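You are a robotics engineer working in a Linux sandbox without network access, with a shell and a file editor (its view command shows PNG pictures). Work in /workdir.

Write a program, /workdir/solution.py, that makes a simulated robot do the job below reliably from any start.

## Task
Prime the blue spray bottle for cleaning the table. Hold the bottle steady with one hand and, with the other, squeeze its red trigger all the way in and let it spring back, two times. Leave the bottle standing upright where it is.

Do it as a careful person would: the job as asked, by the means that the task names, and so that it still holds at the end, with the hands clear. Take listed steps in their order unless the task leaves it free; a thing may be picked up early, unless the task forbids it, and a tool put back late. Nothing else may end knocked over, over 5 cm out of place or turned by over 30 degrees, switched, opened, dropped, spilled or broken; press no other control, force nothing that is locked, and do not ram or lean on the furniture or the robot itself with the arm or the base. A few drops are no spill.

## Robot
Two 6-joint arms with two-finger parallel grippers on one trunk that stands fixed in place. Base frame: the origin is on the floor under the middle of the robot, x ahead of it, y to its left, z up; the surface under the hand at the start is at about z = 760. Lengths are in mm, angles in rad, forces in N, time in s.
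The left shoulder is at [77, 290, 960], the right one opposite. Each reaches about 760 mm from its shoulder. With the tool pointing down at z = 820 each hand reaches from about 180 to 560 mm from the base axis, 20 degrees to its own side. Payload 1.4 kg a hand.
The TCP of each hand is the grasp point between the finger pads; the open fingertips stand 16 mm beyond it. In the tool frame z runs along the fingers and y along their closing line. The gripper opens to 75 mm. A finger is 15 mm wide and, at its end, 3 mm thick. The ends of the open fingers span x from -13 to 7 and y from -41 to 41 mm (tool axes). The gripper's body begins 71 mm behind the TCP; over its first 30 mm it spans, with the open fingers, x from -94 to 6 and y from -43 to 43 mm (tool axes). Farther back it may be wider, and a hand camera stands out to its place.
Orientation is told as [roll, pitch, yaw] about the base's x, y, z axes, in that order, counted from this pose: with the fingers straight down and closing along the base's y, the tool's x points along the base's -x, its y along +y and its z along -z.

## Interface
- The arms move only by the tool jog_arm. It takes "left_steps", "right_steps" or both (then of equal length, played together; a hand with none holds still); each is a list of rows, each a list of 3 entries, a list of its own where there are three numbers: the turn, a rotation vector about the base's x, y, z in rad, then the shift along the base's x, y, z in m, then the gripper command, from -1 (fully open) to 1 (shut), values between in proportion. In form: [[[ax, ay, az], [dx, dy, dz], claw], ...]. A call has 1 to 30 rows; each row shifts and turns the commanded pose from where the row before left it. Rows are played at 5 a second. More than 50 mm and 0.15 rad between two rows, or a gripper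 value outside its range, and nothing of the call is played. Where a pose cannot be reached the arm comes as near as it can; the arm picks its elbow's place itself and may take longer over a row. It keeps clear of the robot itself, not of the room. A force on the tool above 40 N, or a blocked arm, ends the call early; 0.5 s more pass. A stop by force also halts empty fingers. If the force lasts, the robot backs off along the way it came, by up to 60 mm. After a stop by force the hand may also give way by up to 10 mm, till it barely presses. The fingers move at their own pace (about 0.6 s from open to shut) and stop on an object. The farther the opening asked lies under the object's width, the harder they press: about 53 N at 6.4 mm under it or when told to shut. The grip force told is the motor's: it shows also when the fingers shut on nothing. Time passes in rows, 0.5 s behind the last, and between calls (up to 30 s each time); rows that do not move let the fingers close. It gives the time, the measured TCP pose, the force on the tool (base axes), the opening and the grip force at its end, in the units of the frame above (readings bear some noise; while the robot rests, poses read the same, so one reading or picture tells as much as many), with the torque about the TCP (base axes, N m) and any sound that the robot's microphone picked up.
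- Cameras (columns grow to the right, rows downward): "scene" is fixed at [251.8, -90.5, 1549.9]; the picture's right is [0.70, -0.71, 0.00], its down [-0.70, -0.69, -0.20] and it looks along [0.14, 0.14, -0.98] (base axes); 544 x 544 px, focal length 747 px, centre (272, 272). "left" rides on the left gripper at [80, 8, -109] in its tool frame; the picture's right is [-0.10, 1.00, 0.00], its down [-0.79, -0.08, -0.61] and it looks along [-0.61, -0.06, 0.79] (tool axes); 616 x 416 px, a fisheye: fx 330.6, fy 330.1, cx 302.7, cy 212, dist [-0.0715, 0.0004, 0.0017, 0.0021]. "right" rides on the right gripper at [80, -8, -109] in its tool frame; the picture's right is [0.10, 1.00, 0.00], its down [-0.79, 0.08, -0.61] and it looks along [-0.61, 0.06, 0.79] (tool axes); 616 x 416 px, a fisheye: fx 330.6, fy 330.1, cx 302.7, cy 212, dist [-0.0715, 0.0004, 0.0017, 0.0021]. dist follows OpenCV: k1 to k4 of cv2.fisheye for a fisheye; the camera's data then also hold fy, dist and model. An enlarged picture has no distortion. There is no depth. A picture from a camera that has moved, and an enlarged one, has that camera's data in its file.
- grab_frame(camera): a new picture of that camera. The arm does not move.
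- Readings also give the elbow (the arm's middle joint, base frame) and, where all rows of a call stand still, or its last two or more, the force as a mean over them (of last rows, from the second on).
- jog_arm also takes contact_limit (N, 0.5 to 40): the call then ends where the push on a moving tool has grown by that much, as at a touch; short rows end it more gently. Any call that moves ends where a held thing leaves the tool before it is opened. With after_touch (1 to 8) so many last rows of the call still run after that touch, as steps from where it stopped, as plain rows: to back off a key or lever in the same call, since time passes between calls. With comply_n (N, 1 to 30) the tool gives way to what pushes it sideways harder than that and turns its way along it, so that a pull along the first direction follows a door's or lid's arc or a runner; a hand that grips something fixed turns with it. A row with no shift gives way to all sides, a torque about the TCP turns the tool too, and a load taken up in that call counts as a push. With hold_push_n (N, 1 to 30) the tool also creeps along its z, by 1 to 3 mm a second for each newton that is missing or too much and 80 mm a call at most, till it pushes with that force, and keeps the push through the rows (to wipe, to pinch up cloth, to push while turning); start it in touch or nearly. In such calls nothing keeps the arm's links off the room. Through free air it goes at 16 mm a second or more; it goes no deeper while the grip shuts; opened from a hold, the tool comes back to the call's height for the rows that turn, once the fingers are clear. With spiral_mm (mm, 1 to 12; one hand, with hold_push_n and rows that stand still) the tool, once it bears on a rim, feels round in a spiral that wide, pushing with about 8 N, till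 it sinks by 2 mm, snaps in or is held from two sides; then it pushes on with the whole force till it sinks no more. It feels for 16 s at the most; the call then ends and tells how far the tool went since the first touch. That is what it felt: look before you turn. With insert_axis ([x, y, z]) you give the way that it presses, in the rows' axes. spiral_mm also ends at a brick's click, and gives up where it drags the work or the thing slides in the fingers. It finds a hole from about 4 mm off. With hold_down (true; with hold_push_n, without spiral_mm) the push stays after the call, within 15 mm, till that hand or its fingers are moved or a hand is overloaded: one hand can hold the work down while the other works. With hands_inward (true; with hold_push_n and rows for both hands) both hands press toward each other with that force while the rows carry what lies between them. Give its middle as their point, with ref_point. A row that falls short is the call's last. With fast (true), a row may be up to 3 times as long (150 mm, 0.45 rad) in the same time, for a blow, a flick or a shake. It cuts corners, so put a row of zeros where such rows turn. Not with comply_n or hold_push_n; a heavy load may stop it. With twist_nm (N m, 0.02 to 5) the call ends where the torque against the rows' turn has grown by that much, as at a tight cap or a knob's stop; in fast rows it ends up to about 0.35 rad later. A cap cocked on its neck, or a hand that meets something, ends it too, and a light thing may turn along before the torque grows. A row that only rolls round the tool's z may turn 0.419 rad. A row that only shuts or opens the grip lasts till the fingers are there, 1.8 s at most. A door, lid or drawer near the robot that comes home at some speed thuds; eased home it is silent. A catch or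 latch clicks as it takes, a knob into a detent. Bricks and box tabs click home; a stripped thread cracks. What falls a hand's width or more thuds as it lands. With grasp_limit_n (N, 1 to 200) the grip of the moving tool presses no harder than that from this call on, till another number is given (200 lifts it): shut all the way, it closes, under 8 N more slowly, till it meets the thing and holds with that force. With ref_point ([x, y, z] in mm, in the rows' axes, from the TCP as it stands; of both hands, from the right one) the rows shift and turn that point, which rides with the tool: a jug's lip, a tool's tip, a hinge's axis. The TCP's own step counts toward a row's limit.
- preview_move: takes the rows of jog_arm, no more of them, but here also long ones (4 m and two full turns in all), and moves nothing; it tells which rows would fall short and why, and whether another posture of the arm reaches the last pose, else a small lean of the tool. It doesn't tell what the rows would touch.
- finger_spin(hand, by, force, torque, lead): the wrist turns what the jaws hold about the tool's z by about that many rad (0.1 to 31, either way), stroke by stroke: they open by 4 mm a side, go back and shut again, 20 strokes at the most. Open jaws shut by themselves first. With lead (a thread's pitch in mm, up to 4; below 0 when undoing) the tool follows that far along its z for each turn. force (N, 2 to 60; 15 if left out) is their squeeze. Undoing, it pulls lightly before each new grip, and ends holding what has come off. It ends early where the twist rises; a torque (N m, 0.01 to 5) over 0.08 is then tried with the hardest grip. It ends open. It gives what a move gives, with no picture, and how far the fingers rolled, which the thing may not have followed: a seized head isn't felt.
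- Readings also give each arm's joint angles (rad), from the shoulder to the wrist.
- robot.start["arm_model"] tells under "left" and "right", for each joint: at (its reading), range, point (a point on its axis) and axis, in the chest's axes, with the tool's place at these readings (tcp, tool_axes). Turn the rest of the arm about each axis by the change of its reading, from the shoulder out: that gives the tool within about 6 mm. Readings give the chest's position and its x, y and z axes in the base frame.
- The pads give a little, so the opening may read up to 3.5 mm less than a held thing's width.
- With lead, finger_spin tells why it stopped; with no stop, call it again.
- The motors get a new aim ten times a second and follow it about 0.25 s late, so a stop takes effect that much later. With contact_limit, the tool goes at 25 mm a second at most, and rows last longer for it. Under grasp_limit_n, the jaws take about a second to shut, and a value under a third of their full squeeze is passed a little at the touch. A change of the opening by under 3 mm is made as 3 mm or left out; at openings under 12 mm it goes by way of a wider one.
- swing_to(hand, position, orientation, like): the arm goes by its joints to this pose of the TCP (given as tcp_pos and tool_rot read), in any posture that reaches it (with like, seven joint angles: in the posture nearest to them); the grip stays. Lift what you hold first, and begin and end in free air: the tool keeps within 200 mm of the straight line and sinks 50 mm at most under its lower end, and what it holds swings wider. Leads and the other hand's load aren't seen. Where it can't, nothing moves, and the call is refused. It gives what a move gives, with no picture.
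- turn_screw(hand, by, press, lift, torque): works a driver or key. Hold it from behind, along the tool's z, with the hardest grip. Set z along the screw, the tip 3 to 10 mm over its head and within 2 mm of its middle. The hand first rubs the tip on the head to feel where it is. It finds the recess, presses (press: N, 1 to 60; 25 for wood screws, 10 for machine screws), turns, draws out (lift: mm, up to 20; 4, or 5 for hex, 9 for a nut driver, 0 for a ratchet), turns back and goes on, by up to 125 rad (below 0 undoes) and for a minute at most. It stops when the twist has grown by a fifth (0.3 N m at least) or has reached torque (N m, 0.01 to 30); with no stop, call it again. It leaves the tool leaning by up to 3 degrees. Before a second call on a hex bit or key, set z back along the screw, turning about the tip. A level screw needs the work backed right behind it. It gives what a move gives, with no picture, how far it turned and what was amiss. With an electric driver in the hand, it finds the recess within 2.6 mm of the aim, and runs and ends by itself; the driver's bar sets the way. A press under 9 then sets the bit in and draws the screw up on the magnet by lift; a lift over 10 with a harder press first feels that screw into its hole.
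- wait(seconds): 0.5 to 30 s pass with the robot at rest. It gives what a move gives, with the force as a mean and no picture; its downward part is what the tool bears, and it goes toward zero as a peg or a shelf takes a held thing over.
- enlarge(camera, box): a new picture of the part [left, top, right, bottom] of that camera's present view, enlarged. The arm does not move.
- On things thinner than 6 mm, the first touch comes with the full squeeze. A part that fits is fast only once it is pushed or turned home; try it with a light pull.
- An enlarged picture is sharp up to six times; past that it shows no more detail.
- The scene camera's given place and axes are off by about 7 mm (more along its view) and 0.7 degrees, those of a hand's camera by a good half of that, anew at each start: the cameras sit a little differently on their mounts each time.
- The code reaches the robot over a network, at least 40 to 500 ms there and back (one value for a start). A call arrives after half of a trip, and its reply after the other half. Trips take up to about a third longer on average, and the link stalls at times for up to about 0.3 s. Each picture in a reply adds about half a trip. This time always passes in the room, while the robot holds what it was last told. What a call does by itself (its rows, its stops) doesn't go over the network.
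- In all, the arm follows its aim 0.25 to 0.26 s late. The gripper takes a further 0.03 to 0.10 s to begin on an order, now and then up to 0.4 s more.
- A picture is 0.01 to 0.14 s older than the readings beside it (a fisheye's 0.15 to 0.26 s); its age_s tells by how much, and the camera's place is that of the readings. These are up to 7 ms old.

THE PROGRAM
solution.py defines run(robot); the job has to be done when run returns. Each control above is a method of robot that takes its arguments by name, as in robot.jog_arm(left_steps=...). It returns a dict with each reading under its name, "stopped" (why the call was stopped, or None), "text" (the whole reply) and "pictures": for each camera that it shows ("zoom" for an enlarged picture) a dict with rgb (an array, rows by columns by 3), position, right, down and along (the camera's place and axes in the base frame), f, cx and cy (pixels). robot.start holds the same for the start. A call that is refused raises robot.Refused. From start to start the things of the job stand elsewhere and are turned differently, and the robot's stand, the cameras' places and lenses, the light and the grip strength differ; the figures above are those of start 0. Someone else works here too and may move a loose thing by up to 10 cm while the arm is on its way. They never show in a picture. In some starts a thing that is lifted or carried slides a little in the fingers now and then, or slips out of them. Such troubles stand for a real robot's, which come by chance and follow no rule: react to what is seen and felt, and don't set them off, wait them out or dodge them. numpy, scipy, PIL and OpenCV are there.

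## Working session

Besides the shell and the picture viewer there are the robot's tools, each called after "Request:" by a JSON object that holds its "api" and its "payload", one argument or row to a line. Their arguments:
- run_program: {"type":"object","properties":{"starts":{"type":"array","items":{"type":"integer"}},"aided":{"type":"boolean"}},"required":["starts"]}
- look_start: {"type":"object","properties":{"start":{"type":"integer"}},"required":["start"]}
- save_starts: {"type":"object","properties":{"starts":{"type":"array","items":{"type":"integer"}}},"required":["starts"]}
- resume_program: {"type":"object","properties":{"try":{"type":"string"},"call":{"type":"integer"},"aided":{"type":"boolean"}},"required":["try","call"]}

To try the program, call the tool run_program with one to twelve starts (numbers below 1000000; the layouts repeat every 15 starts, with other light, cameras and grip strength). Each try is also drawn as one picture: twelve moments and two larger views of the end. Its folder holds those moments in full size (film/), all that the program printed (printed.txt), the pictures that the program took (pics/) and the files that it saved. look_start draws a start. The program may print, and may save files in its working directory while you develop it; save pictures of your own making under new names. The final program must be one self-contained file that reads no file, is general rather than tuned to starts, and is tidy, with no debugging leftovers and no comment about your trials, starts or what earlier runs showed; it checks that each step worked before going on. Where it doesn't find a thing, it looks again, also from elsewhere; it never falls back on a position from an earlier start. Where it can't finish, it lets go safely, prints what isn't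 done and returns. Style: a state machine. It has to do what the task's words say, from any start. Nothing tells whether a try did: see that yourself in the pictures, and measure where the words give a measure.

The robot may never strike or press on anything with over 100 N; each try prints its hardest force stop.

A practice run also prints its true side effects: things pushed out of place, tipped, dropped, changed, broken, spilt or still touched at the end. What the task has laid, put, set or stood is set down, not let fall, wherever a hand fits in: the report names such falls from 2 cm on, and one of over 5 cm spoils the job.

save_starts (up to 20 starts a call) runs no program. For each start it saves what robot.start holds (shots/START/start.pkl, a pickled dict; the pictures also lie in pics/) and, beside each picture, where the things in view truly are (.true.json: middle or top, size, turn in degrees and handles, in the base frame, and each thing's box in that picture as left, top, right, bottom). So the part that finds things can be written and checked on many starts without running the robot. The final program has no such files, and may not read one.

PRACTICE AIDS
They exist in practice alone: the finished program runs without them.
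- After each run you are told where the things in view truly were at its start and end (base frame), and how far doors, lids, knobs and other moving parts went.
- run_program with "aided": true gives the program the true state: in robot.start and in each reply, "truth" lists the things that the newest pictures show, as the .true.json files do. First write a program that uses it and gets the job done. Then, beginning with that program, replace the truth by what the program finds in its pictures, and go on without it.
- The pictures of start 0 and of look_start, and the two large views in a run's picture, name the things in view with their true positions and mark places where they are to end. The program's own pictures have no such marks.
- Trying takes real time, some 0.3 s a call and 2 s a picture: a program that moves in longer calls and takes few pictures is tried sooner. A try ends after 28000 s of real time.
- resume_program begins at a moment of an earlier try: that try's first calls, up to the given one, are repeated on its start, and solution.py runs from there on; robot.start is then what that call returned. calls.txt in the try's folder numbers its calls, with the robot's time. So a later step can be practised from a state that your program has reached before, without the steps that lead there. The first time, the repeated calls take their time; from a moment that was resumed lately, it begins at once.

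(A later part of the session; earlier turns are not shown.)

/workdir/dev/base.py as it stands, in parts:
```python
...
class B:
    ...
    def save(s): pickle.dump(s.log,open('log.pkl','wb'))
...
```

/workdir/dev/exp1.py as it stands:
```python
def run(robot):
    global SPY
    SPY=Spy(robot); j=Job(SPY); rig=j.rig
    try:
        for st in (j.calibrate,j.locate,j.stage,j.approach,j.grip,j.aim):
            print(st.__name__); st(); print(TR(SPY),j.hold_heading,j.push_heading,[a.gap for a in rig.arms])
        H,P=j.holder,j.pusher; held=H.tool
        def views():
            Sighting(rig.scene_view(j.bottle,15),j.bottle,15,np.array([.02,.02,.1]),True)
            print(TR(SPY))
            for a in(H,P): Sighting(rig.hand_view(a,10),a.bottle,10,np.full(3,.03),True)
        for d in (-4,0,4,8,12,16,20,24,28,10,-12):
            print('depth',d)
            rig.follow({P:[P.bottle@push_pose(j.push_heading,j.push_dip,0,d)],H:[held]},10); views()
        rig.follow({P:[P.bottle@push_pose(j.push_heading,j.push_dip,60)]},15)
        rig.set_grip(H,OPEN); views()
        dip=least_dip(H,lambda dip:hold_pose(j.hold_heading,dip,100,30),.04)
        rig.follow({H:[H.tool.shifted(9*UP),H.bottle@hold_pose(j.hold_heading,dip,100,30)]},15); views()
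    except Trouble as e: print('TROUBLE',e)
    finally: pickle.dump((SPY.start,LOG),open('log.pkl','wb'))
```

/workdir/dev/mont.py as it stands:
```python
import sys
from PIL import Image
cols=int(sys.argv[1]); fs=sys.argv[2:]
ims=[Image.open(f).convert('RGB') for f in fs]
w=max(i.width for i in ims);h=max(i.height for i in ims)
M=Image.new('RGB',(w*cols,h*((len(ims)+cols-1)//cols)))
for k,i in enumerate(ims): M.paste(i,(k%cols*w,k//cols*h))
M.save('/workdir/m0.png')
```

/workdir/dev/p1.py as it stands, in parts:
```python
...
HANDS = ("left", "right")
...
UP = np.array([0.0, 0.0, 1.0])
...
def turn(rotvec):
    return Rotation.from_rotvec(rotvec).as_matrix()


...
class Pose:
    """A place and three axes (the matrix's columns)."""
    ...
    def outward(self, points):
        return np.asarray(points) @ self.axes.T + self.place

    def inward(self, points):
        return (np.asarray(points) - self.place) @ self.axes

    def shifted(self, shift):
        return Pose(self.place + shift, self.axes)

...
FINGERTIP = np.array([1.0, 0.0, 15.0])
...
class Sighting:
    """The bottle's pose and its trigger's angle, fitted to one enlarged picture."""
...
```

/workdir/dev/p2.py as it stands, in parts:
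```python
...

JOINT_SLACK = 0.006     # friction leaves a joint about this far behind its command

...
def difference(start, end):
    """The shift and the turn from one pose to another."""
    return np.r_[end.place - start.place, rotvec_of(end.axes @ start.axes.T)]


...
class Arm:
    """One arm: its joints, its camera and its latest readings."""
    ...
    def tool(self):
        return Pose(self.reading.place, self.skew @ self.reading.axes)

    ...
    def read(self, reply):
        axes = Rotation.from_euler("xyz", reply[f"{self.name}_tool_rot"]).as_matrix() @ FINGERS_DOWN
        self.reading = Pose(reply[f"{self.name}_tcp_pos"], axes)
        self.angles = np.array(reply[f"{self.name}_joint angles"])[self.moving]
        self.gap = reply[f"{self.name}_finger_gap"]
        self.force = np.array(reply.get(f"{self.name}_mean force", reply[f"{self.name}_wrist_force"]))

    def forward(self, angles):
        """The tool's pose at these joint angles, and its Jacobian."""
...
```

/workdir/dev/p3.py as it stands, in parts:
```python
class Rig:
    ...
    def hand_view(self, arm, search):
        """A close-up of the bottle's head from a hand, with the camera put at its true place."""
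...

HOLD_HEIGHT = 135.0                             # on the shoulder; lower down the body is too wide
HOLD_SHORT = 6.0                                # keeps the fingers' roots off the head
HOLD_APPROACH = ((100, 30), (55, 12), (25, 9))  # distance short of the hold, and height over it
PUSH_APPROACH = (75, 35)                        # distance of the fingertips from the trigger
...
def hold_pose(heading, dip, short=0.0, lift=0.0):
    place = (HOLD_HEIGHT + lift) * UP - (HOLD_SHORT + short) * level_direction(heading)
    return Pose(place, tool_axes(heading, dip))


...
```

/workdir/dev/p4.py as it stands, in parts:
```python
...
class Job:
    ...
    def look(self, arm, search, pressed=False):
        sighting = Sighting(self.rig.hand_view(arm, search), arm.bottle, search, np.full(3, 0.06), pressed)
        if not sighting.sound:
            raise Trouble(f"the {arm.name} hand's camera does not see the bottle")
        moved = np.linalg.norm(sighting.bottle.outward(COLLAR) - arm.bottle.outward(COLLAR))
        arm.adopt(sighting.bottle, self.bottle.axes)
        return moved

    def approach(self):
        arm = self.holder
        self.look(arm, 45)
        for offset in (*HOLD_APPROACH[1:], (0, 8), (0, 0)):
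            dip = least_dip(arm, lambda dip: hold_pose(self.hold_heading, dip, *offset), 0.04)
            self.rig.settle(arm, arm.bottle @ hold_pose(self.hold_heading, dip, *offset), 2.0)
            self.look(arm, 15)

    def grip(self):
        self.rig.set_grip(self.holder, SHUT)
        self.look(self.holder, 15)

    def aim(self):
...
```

```bash
cd /workdir; grep -v "left at\|right at" runs/008_start0/printed.txt | cut -c1-200; python3 dev/mont.py 4 $(ls runs/008_start0/pics/*zoom.png | tail -14 | awk 'NR%2==0'); python3 -c "
from PIL import Image
i=Image.open('m0.png');i.resize((i.width*2//3,i.height*2//3)).save('m0.png')"
```

```text
calibrate
locate
   #2 see d=[ 2.3 -1.7  2.9] collar=[454.3   2.3 933.9] rot=[-0.1  0.1  0.2] ang=0.0 m=0.97 n=130/41
stage
   #36 see d=[  7.8   1.5 -33. ] collar=[462.1   3.8 900.9] rot=[ 1.1  4.4 -2. ] ang=0.0 m=0.99 n=162/78
   #42 see d=[-2.9 -1.3 -0. ] collar=[463.4   5.7 909.2] rot=[-0.5  0.1  0.4] ang=0.0 m=0.97 n=151/71
   #46 see d=[ 1.6  1.3 -0.1] collar=[464.8   6.8 908.9] rot=[-0.1  0.3  0.2] ang=0.0 m=0.95 n=138/62
   #48 see d=[ 1.4 -0.1  1. ] collar=[466.2   6.6 910. ] rot=[-0.   0.2 -0.4] ang=0.0 m=0.83 n=109/32
   #51 see d=[ 1.2 -0.6  2.1] collar=[467.3   6.1 912.2] rot=[ 0.3  0.3 -0.6] ang=0.0 m=0.69 n=98/21
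bottle=[450.0, 5.0, 848.0] y head=[450.0, 7.0, 885.0] rigger=[450.0, -35.0, 951.0]/-0.0
PROBE 4 [ -1.2  -6.8 139.9] [  0.6  -4.7 147.9] 43.3 6.2
bottle=[450.0, 5.0, 848.0] y head=[450.0, 7.0, 885.0] rigger=[450.0, -36.0, 951.0]/-0.0
PROBE 0 [ -3.6  -3.3 136.3] [ -1.5  -0.1 149.9] 40.0 7.7
bottle=[452.0, 7.0, 848.0] y head=[452.0, 9.0, 885.0] rigger=[450.0, -33.0, 951.0]/-0.0
PROBE -4 [ -3.7  -4.6 129.8] [ -4.6  -3.5 130.3] 63.0 4.3
bottle=[452.0, 6.0, 848.0] y head=[452.0, 9.0, 885.0] rigger=[450.0, -34.0, 951.0]/-0.0
PROBE -8 [ -3.6  -3.7 126.9] [ -3.2  -3.3 127.8] 63.1 3.3
bottle=[452.0, 6.0, 848.0] y head=[452.0, 8.0, 885.0] rigger=[449.0, -34.0, 951.0]/-0.0
PROBE -12 [ -2.   -3.9 125.5] [ -1.4  -3.7 127. ] 60.6 7.6
bottle=[452.0, 6.0, 848.0] y head=[452.0, 9.0, 885.0] rigger=[450.0, -34.0, 951.0]/-0.0
PROBE -16 [ -4.2  -4.3 120.2] [ -5.   -4.3 119.8] 64.8 3.0
bottle=[452.0, 6.0, 848.0] y head=[452.0, 9.0, 885.0] rigger=[450.0, -34.0, 951.0]/-0.0
PROBE -20 [ -3.8  -5.6 115.7] [ -3.7  -5.7 115.3] 61.9 6.8
```

View /workdir/m0.png

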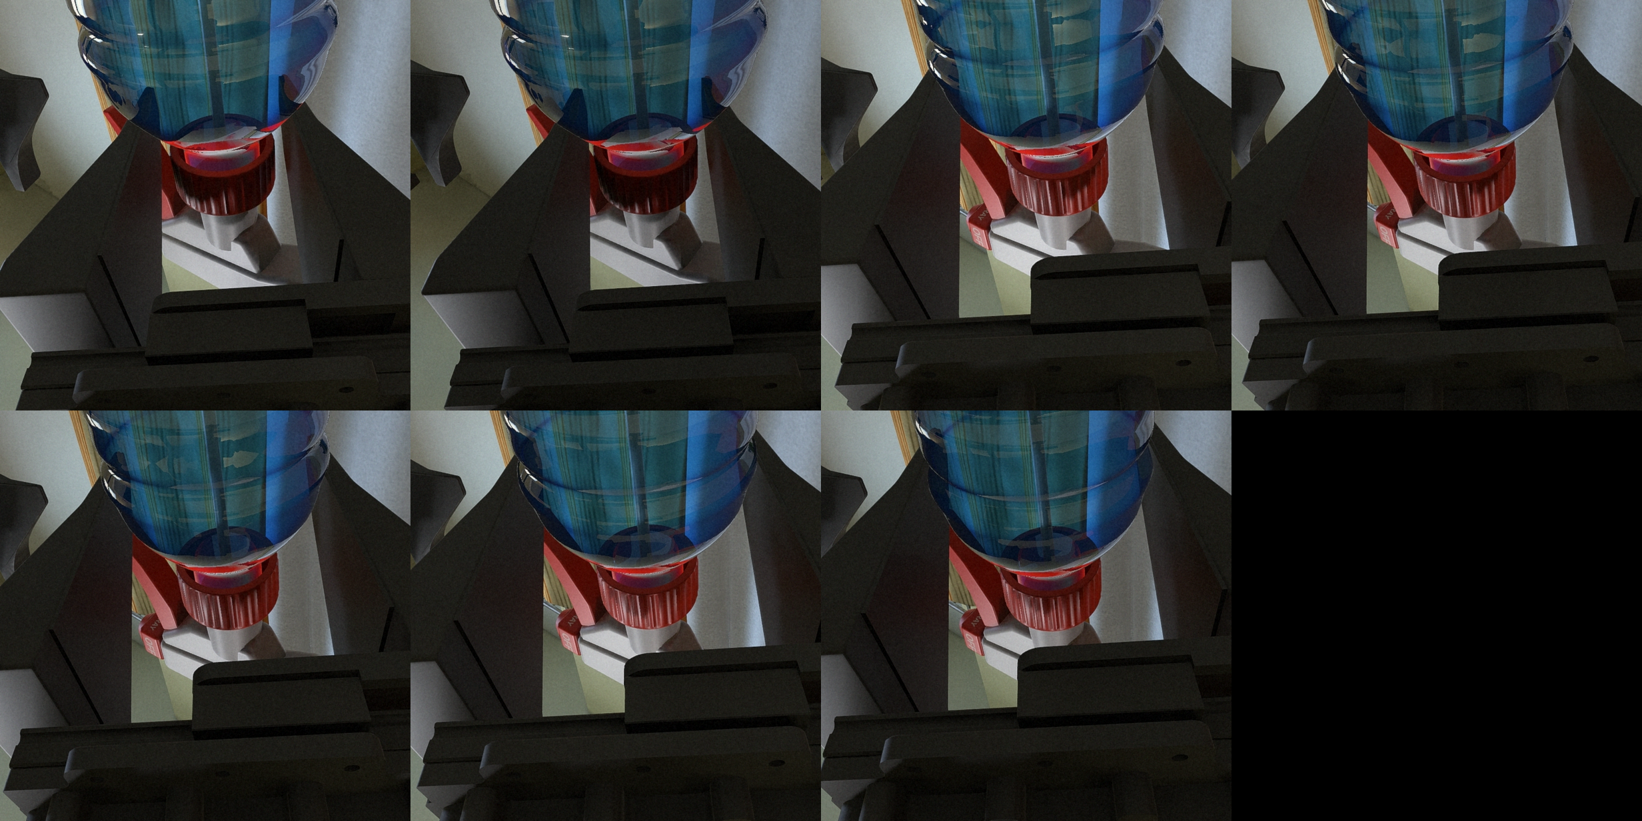

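```bash
cd /workdir/dev; cat > slack.py <<'E'
exec(open('p1.py').read()+open('p2.py').read())
import pickle,sys
np.set_printoptions(precision=1,suppress=True,linewidth=200)
s,L=pickle.load(open(f'../runs/{sys.argv[1]}/log.pkl','rb'))
for h in HANDS:
    a=Arm(h,s);cmd=a.reading;q0=a.angles;D=[]
    for n,(k,arg,r) in enumerate(L):
        if k!='jog_arm':continue
        for row in arg.get(h+'_steps',[]): cmd=Pose(cmd.place+1000*np.array(row[1]),turn(row[0])@cmd.axes)
        a.read(r);J=a.forward(a.angles)[1];lag=np.linalg.solve(J,difference(a.reading,cmd))
        if h+'_steps' in arg: D.append(np.r_[n,(a.angles-q0)*1000,lag*1000])
        q0=a.angles
    D=np.array(D);np.save(h+'_D.npy',D)
    for d in D[:16]: print(h,d[0],d[1:7],d[7:])
    E=D[1:31]
    for i in range(6):
        up=E[:,1+i]>2.5;dn=E[:,1+i]<-2.5;st=~up&~dn
        print(i,'up',np.sort(E[up,7+i]),'\n  dn',np.sort(E[dn,7+i]),'\n  st',np.sort(E[st,7+i]))
E
python3 slack.py 008_start0
```

```text
left 4.0 [  172.  -112.  1417. -2827.    66.  -503.] [  0.7  13.8  -1.2 -10.3  -1.9 -12.4]
left 5.0 [  2.  39.   0. -32.   0.   0.] [  2.2   9.9  -8.2  -4.4  -0.3 -12.1]
left 6.0 [-14. -49.   0.  48. -12.  -2.] [  3.1  13.3  -4.9 -16.1   0.6 -12.4]
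left 7.0 [ 11.   3. -23.   5.   5.   0.] [ 10.5  20.   -5.6 -11.9  12.9 -11.4]
left 8.0 [ 10.  46.  19. -54.  16.  -3.] [  7.3   9.8   6.4 -12.1   7.5  -6.4]
left 9.0 [ -3. -58.   0.  59.  -4.   0.] [ 2.5 -3.8 -0.5  5.9  1.6 -2.4]
left 10.0 [  0.  26.  -1. -17.   2.   0.] [ -5.6  18.7  -0.4 -26.1  -8.6   1.3]
left 11.0 [-28. -28.   5.   1. -37.   0.] [ 3.4 -2.6  7.  -0.3  5.3  4.6]
left 12.0 [ 17.  30.   0. -17.  25.   5.] [10.4  0.7  2.4  1.3 10.3  3.8]
left 13.0 [  9. -33.  17.  12.   7.   0.] [  8.1 -13.4   3.4  16.5  10.1   3. ]
left 14.0 [ 9. 14. -7.  2. 10.  0.] [ 11.7   0.7 -10.8  11.6  13.6   3.3]
left 15.0 [  0.  31. -14. -11.   0.   0.] [ 10.1   6.9  -7.5 -10.1  10.1   3. ]
left 16.0 [-13. -12.  14. -17. -10.   2.] [ 0.7 -9.1  4.6 -4.  -1.3  0.9]
left 17.0 [-15. -14.   4.   0. -16.  -2.] [  0.4 -15.5   4.4  15.1  -4.5  -1.3]
left 18.0 [  0. -16. -21.  63.  -7.   0.] [ 5.7 -3.2 -5.5  0.8  5.9 -1.9]
left 19.0 [  1.  -7.   2. -12.   2.  -2.] [ 12.2   2.1   7.9 -12.8  17.3  -1.3]
0 up [ 7.3  8.1  8.2  8.4 10.4 10.5 11.7 11.8] 
  dn [-3.3 -3.  -1.   0.1  0.3  0.4  0.7  1.4  2.5  2.7  3.1  3.4  4.5  7.4] 
  st [-5.6  1.4  2.2  2.6  5.7  9.1 10.1 12.2]
1 up [-2.7  0.3  0.7  0.7  2.8  6.9  8.8  9.8  9.9 18.7 20. ] 
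  dn [-19.9 -15.5 -13.4 -13.  -10.4 -10.3  -9.1  -8.6  -7.4  -5.3  -3.8  -3.2  -2.6   2.1  13.3] 
  st [-14.3  -3.8  -2.9   4.4]
2 up [0.6 1.7 2.2 3.4 4.4 4.6 4.7 4.7 6.4 7. ] 
  dn [-14.5 -13.6 -10.8 -10.2  -7.7  -7.5  -7.3  -5.6  -5.5] 
  st [-9.3 -8.2 -6.9 -4.9 -3.  -0.8 -0.5 -0.4  0.9  2.4  7.9]
3 up [-16.1 -11.9   0.8   5.8   5.9   6.4  14.3  14.6  16.5  18.   25.7] 
  dn [-26.1 -14.1 -12.8 -12.1 -10.1  -9.7  -4.4  -4.   -2.7  -1.5   1.3   1.9   2.9  10.8  11.7] 
  st [-0.3  1.6 11.6 15.1]
4 up [ 7.5 10.1 10.3 11.1 11.4 11.4 12.9 13.6 13.8] 
  dn [-4.5 -4.1 -1.3 -0.4  0.6  1.6  3.3  3.4  5.3  5.9 10.4] 
  st [-8.6 -0.3  0.9  2.4  2.7  4.2  4.5  5.8 10.1 17.3]
5 up [1.4 3.8] 
  dn [-6.4  0.3] 
  st [-12.4 -12.1 -11.4  -2.4  -2.3  -1.9  -1.9  -1.4  -1.3  -1.3  -1.3  -1.3  -0.9   0.9   1.3   1.3   1.9   2.1   3.    3.    3.1   3.3   3.3   3.5   4.6   4.6]
right 4.0 [ -448.    87.   899. -2372. -1179.  -658.] [  0.1  14.6   0.3 -28.1  -0.5  17.1]
right 5.0 [ 5. -7. 10.  0.  2.  4.] [  5.6  -5.9   6.1 -22.7   7.8  19.1]
right 6.0 [  5.  23.  -8. -33.  11.  12.] [  5.9  13.3  -7.6 -17.7   3.6   9.2]
right 7.0 [ 2. -4.  0.  4. -2.  2.] [ 5.5 -8.3  4.   2.8  3.  -3.3]
right 8.0 [ -2. -31.   7.  35.  -4. -18.] [ 1.1 -4.2  8.8 -3.5 -0.5 -0.8]
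right 9.0 [ -1.  12. -13.   0.  -1.   0.] [-1.6 11.4 -9.5  0.8 -2.3  1.4]
right 10.0 [-7. 17.  0. -6. -6. -2.] [ -3.7  14.9 -14.8  -6.6  -5.7   3.1]
right 11.0 [ 0.  0.  0. -7.  0.  0.] [ -3.7   7.8  -3.6 -16.   -6.    7.9]
right 12.0 [-11.   0.  -1.  18.  -8.  -3.] [ -4.1   3.2 -18.9  -7.4 -10.    8.2]
right 13.0 [ 14.   0.   1. -33.  12.  10.] [  2.9   5.7   1.5 -22.1  -1.6  11. ]
right 14.0 [-10.  12.  -1.   0. -17.  -5.] [ -0.2   8.3  -3.9 -12.8   1.7   7.1]
right 15.0 [ 0. -5.  0.  7.  5.  2.] [ -2.1 -15.1  -4.9  17.5   1.1   0.9]
right 16.0 [  5. -45.  12.  17.   7.   2.] [  2.5 -12.8   1.1  22.3   5.2   3.4]
right 17.0 [ 2. -4. -2. 54.  0. -7.] [  5.2  -3.3  -7.  -12.1   8.6  10. ]
right 18.0 [  1.   2. -10. -22.   1.  -2.] [  3.8  14.3  -3.3 -32.2  10.1  14.5]
right 19.0 [-10.  40.  -7. -44.  -3.  12.] [ -2.8   5.2 -10.5  -2.9   0.2   4.1]
0 up [2.3 2.5 2.9 3.5 4.8 5.6 5.9 6.6 6.8 8.4] 
  dn [-4.1 -3.7 -2.8 -2.7 -0.4 -0.3 -0.2] 
  st [-3.7 -2.1 -1.7 -1.6 -1.4  0.3  1.1  1.4  2.6  3.8  4.5  5.2  5.5]
1 up [ 5.2  6.5  6.7  8.3 11.4 13.3 14.2 14.9] 
  dn [-15.6 -15.1 -12.8  -8.3  -5.9  -4.2  -4.1  -3.3  -0.9   0.8] 
  st [-9.5 -8.8 -7.8 -6.6 -1.3  0.3  1.5  3.2  5.7  6.6  7.8 14.3]
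2 up [-4.6  0.7  1.1  6.1  7.2  8.8] 
  dn [-12.5 -11.6 -10.5  -9.5  -8.7  -7.6  -5.9  -5.1  -4.7  -3.3] 
  st [-18.9 -14.8 -11.1 -10.8  -7.6  -7.   -4.9  -3.9  -3.6  -0.5   0.3   1.5   1.7   4. ]
3 up [-13.7 -12.1  -7.4  -4.5  -3.5   0.3   2.8   3.2   7.1  10.9  12.8  17.5  22.3  23.4] 
  dn [-32.2 -30.7 -22.1 -17.7 -16.  -15.5 -11.8 -11.8 -11.5  -7.1  -6.6  -2.9   8.1] 
  st [-22.7 -12.8   0.8]
4 up [-1.6 -0.7 -0.3  1.1  3.2  3.6  4.   5.2  5.4  8.6] 
  dn [-10.   -5.7  -5.5  -0.9  -0.6  -0.5   0.2   1.1   1.7   3.1] 
  st [-6.  -3.5 -2.3 -0.6 -0.6  0.5  3.   7.8  8.6 10.1]
5 up [-5.9  3.4  4.1  5.7  9.2  9.8 11.  19.1] 
  dn [-4.7 -4.3 -0.8  3.   5.   7.1  8.2 10. ] 
  st [-9.8 -3.3 -0.8  0.   0.9  1.4  2.1  3.1  3.4  6.4  7.9 12.3 14.4 14.5]
```

```bash
cd /workdir/dev; python3 - <<'E'
s=open('p3.py').read()
s=s.replace("HOLD_HEIGHT = 135.0                             # on the shoulder; lower down the body is too wide","HOLD_HEIGHT = 120.0                             # just under the shoulder, where fingers would ride up")
s=s.replace("((100, 30), (55, 12), (25, 9))","((100, 35), (55, 12), (30, 3))")
open('p3.py','w').write(s)
s=open('p2.py').read()
s=s.replace("JOINT_SLACK = 0.006","JOINT_SLACK = 0.003")
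open('p2.py','w').write(s)
s=open('p4.py').read()
s=s.replace('''(*HOLD_APPROACH[1:], (0, 8), (0, 0)):''','''(*HOLD_APPROACH[1:], (0, 0)):''').replace('''            self.look(arm, 15)

    def grip''','''            if offset[0]:
                self.look(arm, 15)

    def grip''').replace('''        self.look(self.holder, 15)
''','')
open('p4.py','w').write(s)
s=open('exp1.py').read()
s=s.replace("[H.tool.shifted(9*UP),H.bottle@hold_pose(j.hold_heading,dip,100,30)]","[H.tool.shifted(H.tool.axes[:,2]*-30),H.bottle@hold_pose(j.hold_heading,dip,100,30)]")
s=s.replace("for a in(H,P): Sighting(rig.hand_view(a,10),a.bottle,10,np.full(3,.03),True)","for a in(H,P): Sighting(rig.hand_view(a,10),a.bottle,10,np.full(3,.03),True)\n            print('TIP',P.bottle.inward(P.tool.outward(FINGERTIP)),'HOLD',np.r_[1,1,1,57,57,57]*difference(held,H.tool))")
open('exp1.py','w').write(s)
E
cat p1.py p2.py p3.py p4.py dbg.py exp1.py > ../solution.py
```

```text
(no output)
```

Request:
{"api": "run_program", "payload": {
  "starts": [0],
  "aided": true
}}

```text
start 0: the program ran to its end; ended at 97 s after 79 calls; force stops 0; side effects: none; picture: runs/009_start0/film.png
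truly, at the start (base frame, mm): spray bottle middle [450.0, 5.0, 848.0], turned 90.0 degrees; trigger middle [450.0, -35.0, 951.0], turned to -0.0 degrees (shut 0.0, open 22.0); nozzle middle [450.0, -42.0, 990.0], turned to 0.0 degrees (shut 0.0, open 90.0); spray head middle [450.0, 7.0, 885.0], turned 90.0 degrees; microfibre cloth middle [628.0, -201.0, 775.0], its own corners [[572.0, -138.0, 768.0], [569.0, -147.0, 774.0], [561.0, -149.0, 780.0], [577.0, -137.0, 785.0]], 28% lying open; tray middle [663.0, -235.0, 772.0], turned -90.0 degrees
truly, at the end (base frame, mm): spray bottle middle [434.0, -12.0, 848.0], turned 91.0 degrees; trigger middle [434.0, -53.0, 951.0], turned to -0.0 degrees (shut 0.0, open 22.0); nozzle middle [434.0, -59.0, 990.0], turned to 0.0 degrees (shut 0.0, open 90.0); spray head middle [434.0, -10.0, 885.0], turned 91.0 degrees; microfibre cloth middle [628.0, -201.0, 775.0], its own corners [[572.0, -138.0, 768.0], [569.0, -147.0, 774.0], [561.0, -149.0, 780.0], [577.0, -137.0, 785.0]], 28% lying open; tray middle [663.0, -235.0, 772.0], turned -90.0 degrees
truly, parts that move: trigger turns from 0 (shut) to 22 (open) degrees: -0 at the start, -0 to 19.8 on the way, -0 at the end; nozzle turns from 0 (shut) to 90 (open) degrees: 0 at the start, 0 to 0 on the way, 0 at the end
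.9 right at [451.4 -41.7 926. ] err [ 0.3  4.6 -8.2] [-1.1  0.6 -0.1] F [ 4.2 -3.   0.8] gap 0.0
   #63 t=78.9 left at [459.9  10.1 858.5] err [1.  2.  0.4] [ 0.9 -0.8  0.2] F [-3.   6.6  3.8] gap 54.0
   #64 see d=[0.2 2.5 3.5] collar=[454.5   4.8 937.4] rot=[ 0.6 -0.8  1.5] ang=15.7 m=0.98 n=125/31
bottle=[452.0, 9.0, 848.0] y head=[452.0, 11.0, 886.0] rigger=[452.0, -25.0, 949.0]/15.1
   #65 see d=[-1.6  2.1 -1.5] collar=[461.8   7.1 907.5] rot=[ 0.3 -0.   0.9] ang=16.6 m=0.84 n=79/13
   #66 see d=[-1.2  5.4 -0.1] collar=[454.8  16.  930.6] rot=[ 0.3 -0.8  0.2] ang=11.7 m=0.96 n=48/5
TIP [ 37.6   0.7 163.8] HOLD [ 1.1  1.8  0.6  0.8 -0.7  0.2]
depth -12
   #67 t=83.2 right at [440.3 -65.7 926.1] err [-10.9   1.8 -13.9] [-1.1  2.9  1.6] F [ 4.3 -0.8 -1.8] gap 0.0
   #67 t=83.2 left at [452.4   0.2 858.2] err [-6.5 -7.9  0.1] [ 0.1 -0.5 -1.8] F [-2.5  5.9  4.8] gap 54.0
   #68 see d=[-6.8 -7.3  3.1] collar=[447.5  -5.  937. ] rot=[-0.3 -0.6 -0.5] ang=2.6 m=0.98 n=125/38
bottle=[444.0, -2.0, 848.0] y head=[444.0, 0.0, 885.0] rigger=[443.0, -41.0, 951.0]/1.9
   #69 see d=[-7.6 -8.1 -0.4] collar=[455.8  -3.  908.7] rot=[-0.  -0.2 -0.7] ang=2.2 m=0.78 n=73/9
   #70 see d=[-7.5 -5.9 -0.7] collar=[448.5   4.7 930. ] rot=[-0.4 -1.1 -0.6] ang=2.3 m=1.00 n=57/9
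TIP [ 61.5 -11.3 163.8] HOLD [-6.  -8.3  0.4  0.  -0.5 -1.9]
   #71 t=87.6 right at [ 416.9 -105.5  929.2] err [-14.    6.9  -7.7] [-0.3  3.2  3.2] F [ 3.7  1.6 -2.6] gap 0.0
   #73 see d=[-13.6 -18.6   2.4] collar=[440.7 -16.3 936.3] rot=[-0.2 -0.1 -3.6] ang=0.3 m=0.98 n=126/40
bottle=[437.0, -14.0, 848.0] y head=[437.0, -11.0, 885.0] rigger=[434.0, -54.0, 951.0]/-0.0
   #74 see d=[-13.6 -18.9   0.8] collar=[449.8 -13.8 909.8] rot=[ 0.4 -0.5 -2.9] ang=-1.7 m=0.79 n=98/32
   #75 see d=[-11.2 -20.9  -2.1] collar=[444.8 -10.3 928.6] rot=[-0.9 -0.3 -4.1] ang=0.6 m=1.00 n=84/37
TIP [101.  -35.3 167.4] HOLD [-15.5 -22.1   0.2  -0.5   0.2  -5.7]
   #76 t=94.7 left at [379.3  64.2 886. ] err [ 2.9 -1.3 -2.1] [-0.3 -0.1 -0.4] F [ 1.6 -1.9 -4.3] gap 75.0
   #77 see d=[-16.6 -17.4   2.5] collar=[437.7 -15.  936.4] rot=[-0.1 -0.1  0.8] ang=0.2 m=0.98 n=126/38
bottle=[434.0, -12.0, 848.0] y head=[434.0, -10.0, 885.0] rigger=[434.0, -53.0, 951.0]/-0.0
   #78 see d=[-14.6 -14.7  -0.4] collar=[448.8  -9.7 908.7] rot=[0.1 0.1 1. ] ang=0.4 m=0.99 n=145/69
   #79 see d=[-13.9 -19.2  -1.9] collar=[442.1  -8.6 928.8] rot=[-0.8 -0.3  0.3] ang=0.7 m=1.00 n=88/39
TIP [101.2 -35.4 167.4] HOLD [-79.4  55.8  28.4  -0.3   0.2  -0.4]
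```

```bash
cd /workdir; cat $(ls -d runs/* | tail -1)/printed.txt | cut -c1-170 | head -75
```

```text
calibrate
bottle=[450.0, 5.0, 848.0] y head=[450.0, 7.0, 885.0] rigger=[450.0, -35.0, 951.0]/-0.0 None None [75.0, 75.0]
locate
   #2 see d=[ 2.3 -1.7  2.9] collar=[454.3   2.3 933.9] rot=[-0.1  0.1  0.2] ang=0.0 m=0.97 n=130/41
bottle=[450.0, 5.0, 848.0] y head=[450.0, 7.0, 885.0] rigger=[450.0, -35.0, 951.0]/-0.0 None None [75.0, 75.0]
stage
   #5 t=16.0 left at [366.7  63.4 920. ] err [-0.5  0.6  2.1] [-0.4  0.  -0.2] F [-0.4 -0.7  3.2] gap 75.0
   #5 t=16.0 right at [ 423.6 -135.5  942.5] err [-0.5 -0.8  2.4] [-0.1 -0.7 -0.1] F [-0.9  0.4  1.8] gap 75.0
bottle=[450.0, 5.0, 848.0] y head=[450.0, 7.0, 885.0] rigger=[450.0, -35.0, 951.0]/-0.0 55 160 [75.0, 75.0]
approach
   #6 see d=[  8.1   1.1 -33.5] collar=[462.4   3.4 900.4] rot=[ 1.2  4.3 -2.2] ang=0.0 m=0.99 n=161/78
   #7 t=19.3 left at [415.7  40.8 869.6] err [-0.2 -1.1 -0.3] [ 0.6 -0.5  0. ] F [-2.5  1.   3.2] gap 75.0
   #8 see d=[-0.7  0.4  0. ] collar=[465.3   7.6 908.9] rot=[-0.6  0.4  0.7] ang=0.0 m=0.97 n=144/66
   #9 t=21.4 left at [435.7  29.4 861.6] err [0.5 2.1 0.7] [ 0.2 -0.  -0.1] F [-2.8  1.3  2.6] gap 75.0
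   #10 t=22.6 left at [434.3  27.7 859.8] err [-0.9  0.4 -1.1] [ 0.1  0.1 -0.2] F [-1.9  2.3  1.9] gap 75.0
   #11 see d=[-1.4 -1.8  0.1] collar=[463.5   5.1 909. ] rot=[-0.2  0.2  0. ] ang=0.0 m=0.90 n=124/49
   #12 t=24.9 left at [460.1   8.7 859.2] err [1.7 0.3 1.2] [-0.3 -0.5  0.3] F [-2.4  3.   3.2] gap 75.0
   #13 t=26.2 left at [457.8   8.2 854.7] err [-0.6 -0.2 -3.3] [ 0.   0.6 -0. ] F [-0.2  0.5 -0.7] gap 75.0
   #14 t=27.4 left at [457.9   8.  855.5] err [-0.5 -0.4 -2.5] [ 0.1  0.4 -0. ] F [ 1.4 -0.5 -3.2] gap 75.0
   #15 t=28.7 left at [458.7   7.8 857.7] err [ 0.3 -0.6 -0.3] [-0.1 -0.  -0.4] F [ 1.5 -1.4 -2.4] gap 75.0
bottle=[450.0, 5.0, 848.0] y head=[450.0, 7.0, 885.0] rigger=[450.0, -35.0, 951.0]/-0.0 55 160 [75.0, 75.0]
grip
bottle=[449.0, 4.0, 848.0] y head=[449.0, 7.0, 885.0] rigger=[450.0, -36.0, 951.0]/-0.0 55 160 [54.2, 75.0]
aim
   #17 see d=[ 5.8  3.1 -5.5] collar=[460.1   5.4 928.4] rot=[ 0.1  1.4 -1. ] ang=0.0 m=0.94 n=147/55
   #18 t=33.4 right at [438.  -92.3 932.9] err [-2.8  1.  -2.2] [0.3 0.9 0.2] F [-3.5 -1.6  0.9] gap 75.0
   #19 t=34.6 right at [441.2 -93.7 933.6] err [ 0.4 -0.4 -1.5] [-0.   0.4 -0.2] F [-2.1 -0.5 -0.9] gap 75.0
   #20 see d=[-0.6  1.5  1. ] collar=[456.8   7.6 929.9] rot=[ 0.3 -0.2  0.1] ang=0.0 m=0.96 n=152/53
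   #22 t=39.0 right at [450.4 -68.7 936.8] err [-1.3 -0.1 -1.2] [ 0.3 -0.2  0.1] F [-3.7 -1.8  2.7] gap 0.0
   #23 t=40.3 right at [452.  -68.6 936.1] err [ 0.3 -0.  -1.9] [-0.1  0.   0.1] F [-1.7 -0.9 -1.6] gap 0.0
   #24 t=41.5 right at [451.8 -68.6 935.7] err [ 0.1 -0.  -2.3] [-0.1  0.3  0. ] F [-0.2 -0.3 -3.3] gap 0.0
   #25 t=42.8 right at [452.2 -68.6 938.5] err [ 0.5 -0.   0.5] [-0.  0. -0.] F [ 0.6 -0.5 -2.6] gap 0.0
   #26 see d=[-1.1  3.   1.5] collar=[455.5  10.6 930.8] rot=[0.  0.3 0.6] ang=0.0 m=1.00 n=81/34
bottle=[449.0, 4.0, 848.0] y head=[449.0, 7.0, 885.0] rigger=[449.0, -36.0, 951.0]/-0.0 55 160 [54.2, 0.0]
depth -4
   #27 t=44.5 right at [450.4 -61.2 939.4] err [-0.8 -1.4  1.5] [-0.  -0.1 -0.2] F [-2.5 -1.6  0.9] gap 0.0
   #27 t=44.5 left at [458.8   8.1 858.1] err [-0.1  0.   0. ] [0. 0. 0.] F [ 0.1 -0.3  0. ] gap 54.2
   #28 see d=[-1.4 -0.8  2.1] collar=[452.9   1.5 936. ] rot=[-0.2 -0.2  0.6] ang=0.6 m=0.95 n=129/37
bottle=[449.0, 4.0, 848.0] y head=[449.0, 7.0, 885.0] rigger=[449.0, -36.0, 951.0]/-0.0
   #29 see d=[-1.1  0.3 -0.1] collar=[462.4   5.3 908.9] rot=[-0.   0.1  0.5] ang=0.7 m=0.75 n=72/9
   #30 see d=[-0.1  0.5 -0.1] collar=[455.9  11.1 930.7] rot=[-0.5  0.2  0.3] ang=0.6 m=1.00 n=77/29
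TIP [ 56.8  -0.3 178. ] HOLD [-0.   0.1  0.4 -0.1  0.  -0.1]
depth 0
   #31 t=48.2 right at [453.1 -57.5 939.7] err [ 1.9 -1.6  2.9] [ 0.1 -0.3  0. ] F [-4.3 -2.5  2.1] gap 0.0
   #31 t=48.2 left at [459.    8.7 858.1] err [0.1 0.6 0. ] [ 0.  -0.   0.2] F [0.1 0.1 0.6] gap 54.2
   #32 see d=[-1.1 -0.3  2.5] collar=[453.2   2.  936.4] rot=[-0.2 -0.2  0.8] ang=0.5 m=0.94 n=130/36
bottle=[450.0, 5.0, 848.0] y head=[449.0, 7.0, 885.0] rigger=[450.0, -35.0, 951.0]/-0.0
   #33 see d=[-0.9  0.8 -0.8] collar=[462.5   5.9 908.2] rot=[-0.2  0.3  0.7] ang=1.2 m=0.75 n=72/8
   #34 see d=[ 0.3  1.2 -0.1] collar=[456.3  11.8 930.6] rot=[-0.6  0.3  0.7] ang=0.7 m=1.00 n=76/28
TIP [ 53.3   2.5 178.3] HOLD [ 0.5  0.5  0.4 -0.   0.   0.2]
depth 4
   #35 t=52.0 right at [454.9 -54.8 939.5] err [ 3.7 -2.8  3.7] [ 0.3 -0.6 -0.7] F [ 0.6 -3.   2.7] gap 0.0
   #35 t=52.0 left at [459.9  10.1 858.3] err [1.  2.  0.2] [-0.  -0.1  0.9] F [1.5 0.4 0. ] gap 54.0
   #36 see d=[0.3 1.8 2. ] collar=[454.6   4.2 935.9] rot=[-0.2 -0.2  1.7] ang=0.5 m=0.94 n=130/35
bottle=[451.0, 7.0, 848.0] y head=[451.0, 10.0, 885.0] rigger=[452.0, -33.0, 951.0]/-0.0
   #37 see d=[-0.5  2.4 -1.3] collar=[462.9   7.4 907.8] rot=[-0.4  0.5  1.2] ang=1.9 m=0.80 n=70/8
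   #38 see d=[ 0.7  3.6 -0.1] collar=[456.8  14.2 930.6] rot=[-0.4  0.4  1.6] ang=0.4 m=1.00 n=78/29
TIP [ 50.7   3.8 178.2] HOLD [ 1.2  1.7  0.3 -0.  -0.   0.8]
depth 8
   #39 t=55.7 right at [454.7 -51.8 938.3] err [ 3.5 -3.6  3.5] [ 0.2 -1.2 -0.6] F [-0.7 -4.5  4.2] gap 0.0
   #39 t=55.7 left at [460.7  10.4 858.2] err [1.8 2.3 0.1] [-0.  -0.   0.8] F [-0.5  1.   0.8] gap 54.0
   #40 see d=[1.  2.8 1.9] collar=[455.3   5.1 935.8] rot=[-0.2 -0.2  1.6] ang=2.8 m=0.94 n=127/33
bottle=[452.0, 8.0, 848.0] y head=[451.0, 10.0, 885.0] rigger=[453.0, -31.0, 950.0]/2.3
   #41 see d=[ 0.4  2.8 -0.6] collar=[463.8   7.8 908.4] rot=[-0.3  0.6  0.8] ang=4.2 m=0.83 n=72/9
   #42 see d=[ 1.   5.  -0.1] collar=[457.1  15.6 930.6] rot=[-0.3  0.2  1.6] ang=2.5 m=1.00 n=74/27
TIP [ 47.4   4.1 177.4] HOLD [ 1.7  2.3  0.4 -0.1  0.1  0.7]
depth 12
   #43 t=59.4 right at [454.4 -47.5 937.1] err [ 3.3 -3.2  3.4] [ 0.2 -1.  -0.4] F [-4.  -6.2  4.2] gap 0.0
   #43 t=59.4 left at [460.6  10.6 858.1] err [1.7 2.5 0. ] [ 0.  -0.   0.7] F [0.7 1.4 1.5] gap 54.2
   #44 see d=[0.8 2.9 2.9] collar=[455.1   5.3 936.8] rot=[-0.2 -0.1  1.5] ang=7.1 m=0.92 n=132/32
bottle=[452.0, 8.0, 848.0] y head=[452.0, 11.0, 885.0] rigger=[453.0, -29.0, 950.0]/6.7
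   #45 see d=[1.2 2.5 0.5] collar=[464.7   7.6 909.6] rot=[-0.   1.  -0.1] ang=8.4 m=0.82 n=76/11
   #46 see d=[0.5 5.5 0. ] collar=[456.5  16.1 930.7] rot=[0.  0.6 1.7] ang=6.6 m=1.00 n=68/24
TIP [ 43.2   3.7 176.2] HOLD [ 1.6  2.6  0.2 -0.   0.   0.7]
depth 16
```

```bash
cd /workdir; cat runs/009_start0/printed.txt | cut -c1-150 | sed -n 76,112p | grep -v "see d"; python3 dev/mont.py 3 $(ls runs/009_start0/pics/*zoom.png | tail -18 | head -6); python3 -c "
from PIL import Image
i=Image.open('m0.png');i.resize((i.width*2//3,i.height*2//3)).save('m0.png')"
```

```text
   #47 t=63.3 right at [454.1 -42.8 935.8] err [ 3.  -2.3  3.1] [ 0.4 -0.7 -0.4] F [-2.4 -6.6  5. ] gap 0.0
   #47 t=63.3 left at [460.6  10.8 858.1] err [1.7 2.7 0. ] [ 0.  -0.   0.7] F [-0.   2.1  1.9] gap 54.2
bottle=[452.0, 9.0, 848.0] y head=[452.0, 11.0, 885.0] rigger=[453.0, -26.0, 950.0]/11.7
TIP [ 38.4   3.4 174.7] HOLD [ 1.8  2.8  0.2 -0.   0.   0.6]
depth 20
   #51 t=67.1 right at [453.8 -38.8 935.1] err [ 2.7 -2.2  3.5] [ 0.2 -0.7 -0. ] F [-3.5 -7.9  5.2] gap 0.0
   #51 t=67.1 left at [460.5  10.8 858.1] err [1.6 2.7 0. ] [ 0.  -0.   0.7] F [-0.3  3.2  2.6] gap 54.2
bottle=[452.0, 9.0, 848.0] y head=[452.0, 11.0, 885.0] rigger=[453.0, -24.0, 949.0]/15.7
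TIP [ 34.9   3.2 174. ] HOLD [ 1.6  2.8  0.2 -0.   0.   0.6]
depth 24
   #55 t=71.0 right at [454.5 -34.8 933.4] err [ 3.4 -2.1  2.8] [ 0.5 -1.  -0.5] F [-0.1 -8.6  5.5] gap 0.0
   #55 t=71.0 left at [460.8  12.  858. ] err [ 1.9  3.9 -0.1] [ 0.  -0.1  1. ] F [0.  4.  1.8] gap 54.0
bottle=[453.0, 10.0, 848.0] y head=[452.0, 12.0, 885.0] rigger=[454.0, -21.0, 950.0]/18.7
TIP [ 30.8   4.1 171.9] HOLD [ 2.2  3.6  0.3 -0.  -0.   0.9]
depth 28
   #59 t=74.8 right at [454.9 -32.9 931.1] err [ 3.8 -4.   1.5] [ 0.3 -0.6 -0.9] F [ -2.  -10.3   5.6] gap 0.0
   #59 t=74.8 left at [461.1  12.5 858. ] err [ 2.2  4.4 -0.1] [ 0.  -0.2  1.5] F [-1.3  7.3  4. ] gap 54.0
bottle=[453.0, 11.0, 848.0] y head=[453.0, 13.0, 885.0] rigger=[455.0, -20.0, 950.0]/19.7
TIP [ 28.8   4.7 169.9] HOLD [ 2.5  4.   0.3 -0.  -0.1  1.4]
depth 10
   #63 t=78.9 right at [451.4 -41.7 926. ] err [ 0.3  4.6 -8.2] [-1.1  0.6 -0.1] F [ 4.2 -3.   0.8] gap 0.0
   #63 t=78.9 left at [459.9  10.1 858.5] err [1.  2.  0.4] [ 0.9 -0.8  0.2] F [-3.   6.6  3.8] gap 54.0
bottle=[452.0, 9.0, 848.0] y head=[452.0, 11.0, 886.0] rigger=[452.0, -25.0, 949.0]/15.1
```

View /workdir/m0.png

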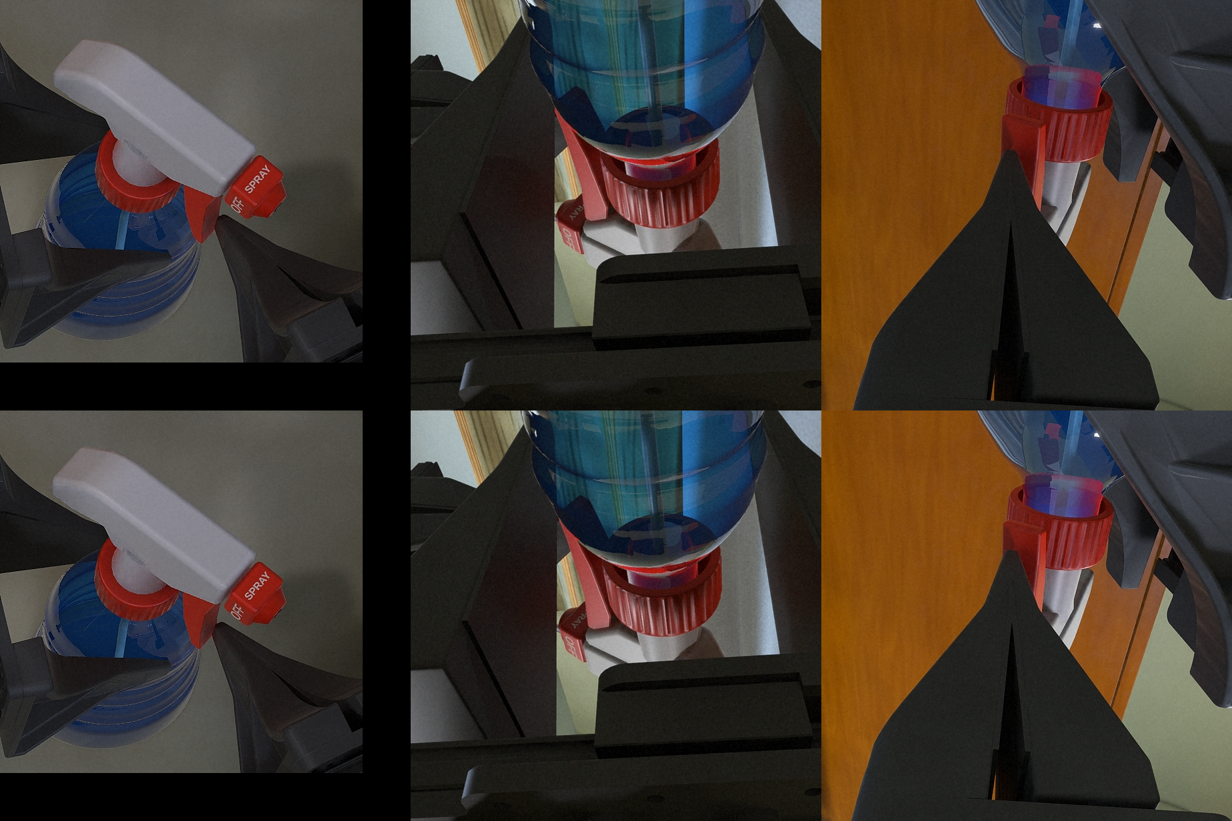

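```bash
cd /workdir/dev; cat > stiff.py <<'E'
exec(open('p1.py').read()+open('p2.py').read())
import pickle,sys
np.set_printoptions(precision=2,suppress=True,linewidth=200)
s,L=pickle.load(open(f'../runs/{sys.argv[1]}/log.pkl','rb'))
for h in HANDS:
    a=Arm(h,s);cmd=a.reading;D=[]
    for n,(k,arg,r) in enumerate(L):
        if k!='jog_arm':continue
        for row in arg.get(h+'_steps',[]): cmd=Pose(cmd.place+1000*np.array(row[1]),turn(row[0])@cmd.axes)
        a.read(r);J=a.forward(a.angles)[1];e=difference(a.reading,cmd);lag=np.linalg.solve(J,e)
        q=a.angles.copy();t0=a.forward(q)[0];goal=Pose(t0.place+e[:3],turn(e[3:])@t0.axes)
        for it in range(8):
            t,J2=a.forward(q);q=q+np.linalg.solve(J2,difference(t,goal))
        lag=q-a.angles
        tau=-J.T@np.r_[a.force/1000,r[h+'_ft_torque']]
        if h+'_steps' in arg: D.append(np.r_[n+1,lag*1000,tau,e[:3],np.degrees(e[3:])])
    D=np.array(D)
    if len(sys.argv)>2:
        for d in D[D[:,0]>int(sys.argv[2])]: print(h,d[0],d[1:7].round(),d[7:13],d[13:].round(1))
    print(h,'K',np.array([np.polyfit(D[:,1+i]/1000,D[:,7+i],1)[0] for i in range(6)]),'corr',np.array([np.corrcoef(D[:,1+i],D[:,7+i])[0,1] for i in range(6)]))
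E
python3 stiff.py 009_start0 26; python3 stiff.py 008_start0
```

```text
left 27.0 [ 5. -6.  1. -2.  1. -3.] [-0.06  0.07  0.13  0.07  0.01 -0.02] [-0.9 -2.   2.9 -0.1 -0.4 -0.3]
left 31.0 [ 6. -3. -0. -3.  8. -4.] [ 0.1   0.31  0.22  0.17 -0.03 -0.07] [-0.4 -1.8  2.5 -0.  -0.5  0. ]
left 35.0 [  6.  -2.  -1.  -2. -15.  -4.] [ 0.57  0.11  0.31  0.08 -0.15 -0.06] [-2.5 -4.5  1.9 -0.1 -0.3 -1.2]
left 39.0 [  8.  -0.   1.  -8. -25.  -7.] [ 0.26  0.27 -0.07  0.1  -0.08 -0.09] [-4.4 -6.5  1.7 -0.1 -0.5 -1.9]
left 43.0 [ 12.   8.  -1.  -9. -33.  -8.] [ 0.75  0.64  0.35  0.27 -0.23 -0.1 ] [-6.5 -8.7 -1.4  0.1 -0.2 -2.6]
left 47.0 [ 15.  11.  -3. -11. -41.  -9.] [ 0.9   0.72  0.16  0.3  -0.33 -0.09] [ -8.1 -11.5  -1.7   0.   -0.3  -3.3]
left 51.0 [ 20.  12.  -5. -11. -47. -10.] [ 1.27  0.92  0.07  0.35 -0.43 -0.12] [ -9.8 -14.3  -1.8   0.   -0.3  -3.9]
left 55.0 [ 26.  13.  -9.  -5. -55. -10.] [ 1.63  0.66 -0.11  0.28 -0.51 -0.12] [-11.7 -18.3  -1.9   0.   -0.2  -4.7]
left 59.0 [ 28.  16. -13.  -5. -80. -11.] [ 2.53  1.34 -0.42  0.49 -0.8  -0.06] [-14.2 -22.4  -2.3  -0.1  -0.1  -6.2]
left 63.0 [ 30.  18. -15.  -3. -79.   9.] [ 1.86  1.16 -0.76  0.41 -0.64  0.  ] [-15.5 -24.   -3.   -0.9   0.7  -6.1]
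left 67.0 [ 14.  17. -18.  12. -65.  20.] [ 1.54  1.67 -0.25  0.66 -0.48  0.17] [ -9.5 -15.9  -4.8  -0.9   1.5  -4.3]
left 72.0 [-0. 14. -8.  3. -9.  8.] [ 0.31  0.96 -0.04  0.39 -0.03  0.03] [-0.5 -1.8 -4.7 -0.1  0.8 -0.4]
left 76.0 [ -2. -11.   5.   6.   8.  -0.] [-0.29 -1.42 -0.43 -0.78  0.14 -0.01] [ 0.1  2.2  1.4  0.  -0.1  0.5]
left K [72.73 72.17 22.04 -3.06  8.01  8.05] corr [ 0.92  0.85  0.39 -0.05  0.92  0.88]
right 27.0 [  3.   5. -16.  -5.   1.   9.] [-0.    0.26 -0.52 -0.08  0.33 -0.08] [ 3.4  2.6  3.9  0.4 -0.4  0.1]
right 31.0 [  6.   9.  -8. -11.   3.   9.] [-0.14  0.76 -0.62  0.02  0.61 -0.15] [ 1.   3.1  0.6  0.3 -0.1  0.2]
right 35.0 [12. 11.  4. -4. -4.  4.] [ 1.29  1.05  0.71  0.34 -0.21 -0.02] [-4.8  4.7 -5.4 -0.1  0.9  0.9]
right 39.0 [19. 15.  2. 20. -9.  2.] [ 1.55  1.62  0.72  0.48 -0.07 -0.08] [ -8.4   7.4 -10.3  -0.5   2.2   1.6]
right 43.0 [ 25.  20.  -2.  29. -13.  12.] [ 1.37  1.69 -0.12  0.39  0.34 -0.05] [-10.7  10.  -12.5  -0.5   3.2   2.1]
right 47.0 [ 29.  22.  -1.  43. -18.   9.] [1.96 2.08 0.5  0.63 0.05 0.01] [-14.   11.4 -16.4  -0.9   4.    2.6]
right 51.0 [ 34.  27.   4.  47. -16.  10.] [2.11 2.17 0.21 0.61 0.21 0.03] [-16.9  12.6 -20.4  -1.1   4.8   2.8]
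right 55.0 [ 39.  28.   9.  66. -23.   9.] [ 3.28  2.33  1.04  0.81 -0.39  0.09] [-22.3  13.7 -25.8  -1.6   6.1   3.5]
right 59.0 [ 46.  28.   0.  80. -35.   9.] [ 3.45  2.38  0.48  0.74 -0.19  0.07] [-25.1  17.5 -25.5  -1.7   6.4   4.6]
right 63.0 [ 25.   5.  21.  59. -59.  14.] [ 2.39  0.57  1.22  0.47 -0.93  0.3 ] [-26.4   9.7 -17.   -0.7   5.6   4.7]
right 67.0 [ 16.  -8.  11.  27. -43.  20.] [ 1.43 -0.49  0.66  0.11 -0.87  0.3 ] [-16.1   7.3  -3.2   0.4   3.    3.2]
right 71.0 [ -2. -13.  10. -26.  -4.  13.] [ 0.18 -0.87  0.32 -0.11 -0.57  0.09] [-1.6 -0.3  5.4  0.5 -0.9  0.1]
right K [77.79 82.29 57.38 10.09 18.   12.75] corr [0.97 0.93 0.89 0.74 0.73 0.62]
left K [ 68.66  86.23  68.05  -8.49 -12.23   4.22] corr [ 0.79  0.74  0.59 -0.16 -0.48  0.4 ]
right K [ 94.01  59.37  62.17  -4.38 -12.39  -2.22] corr [ 0.58  0.85  0.76 -0.37 -0.13 -0.12]
```

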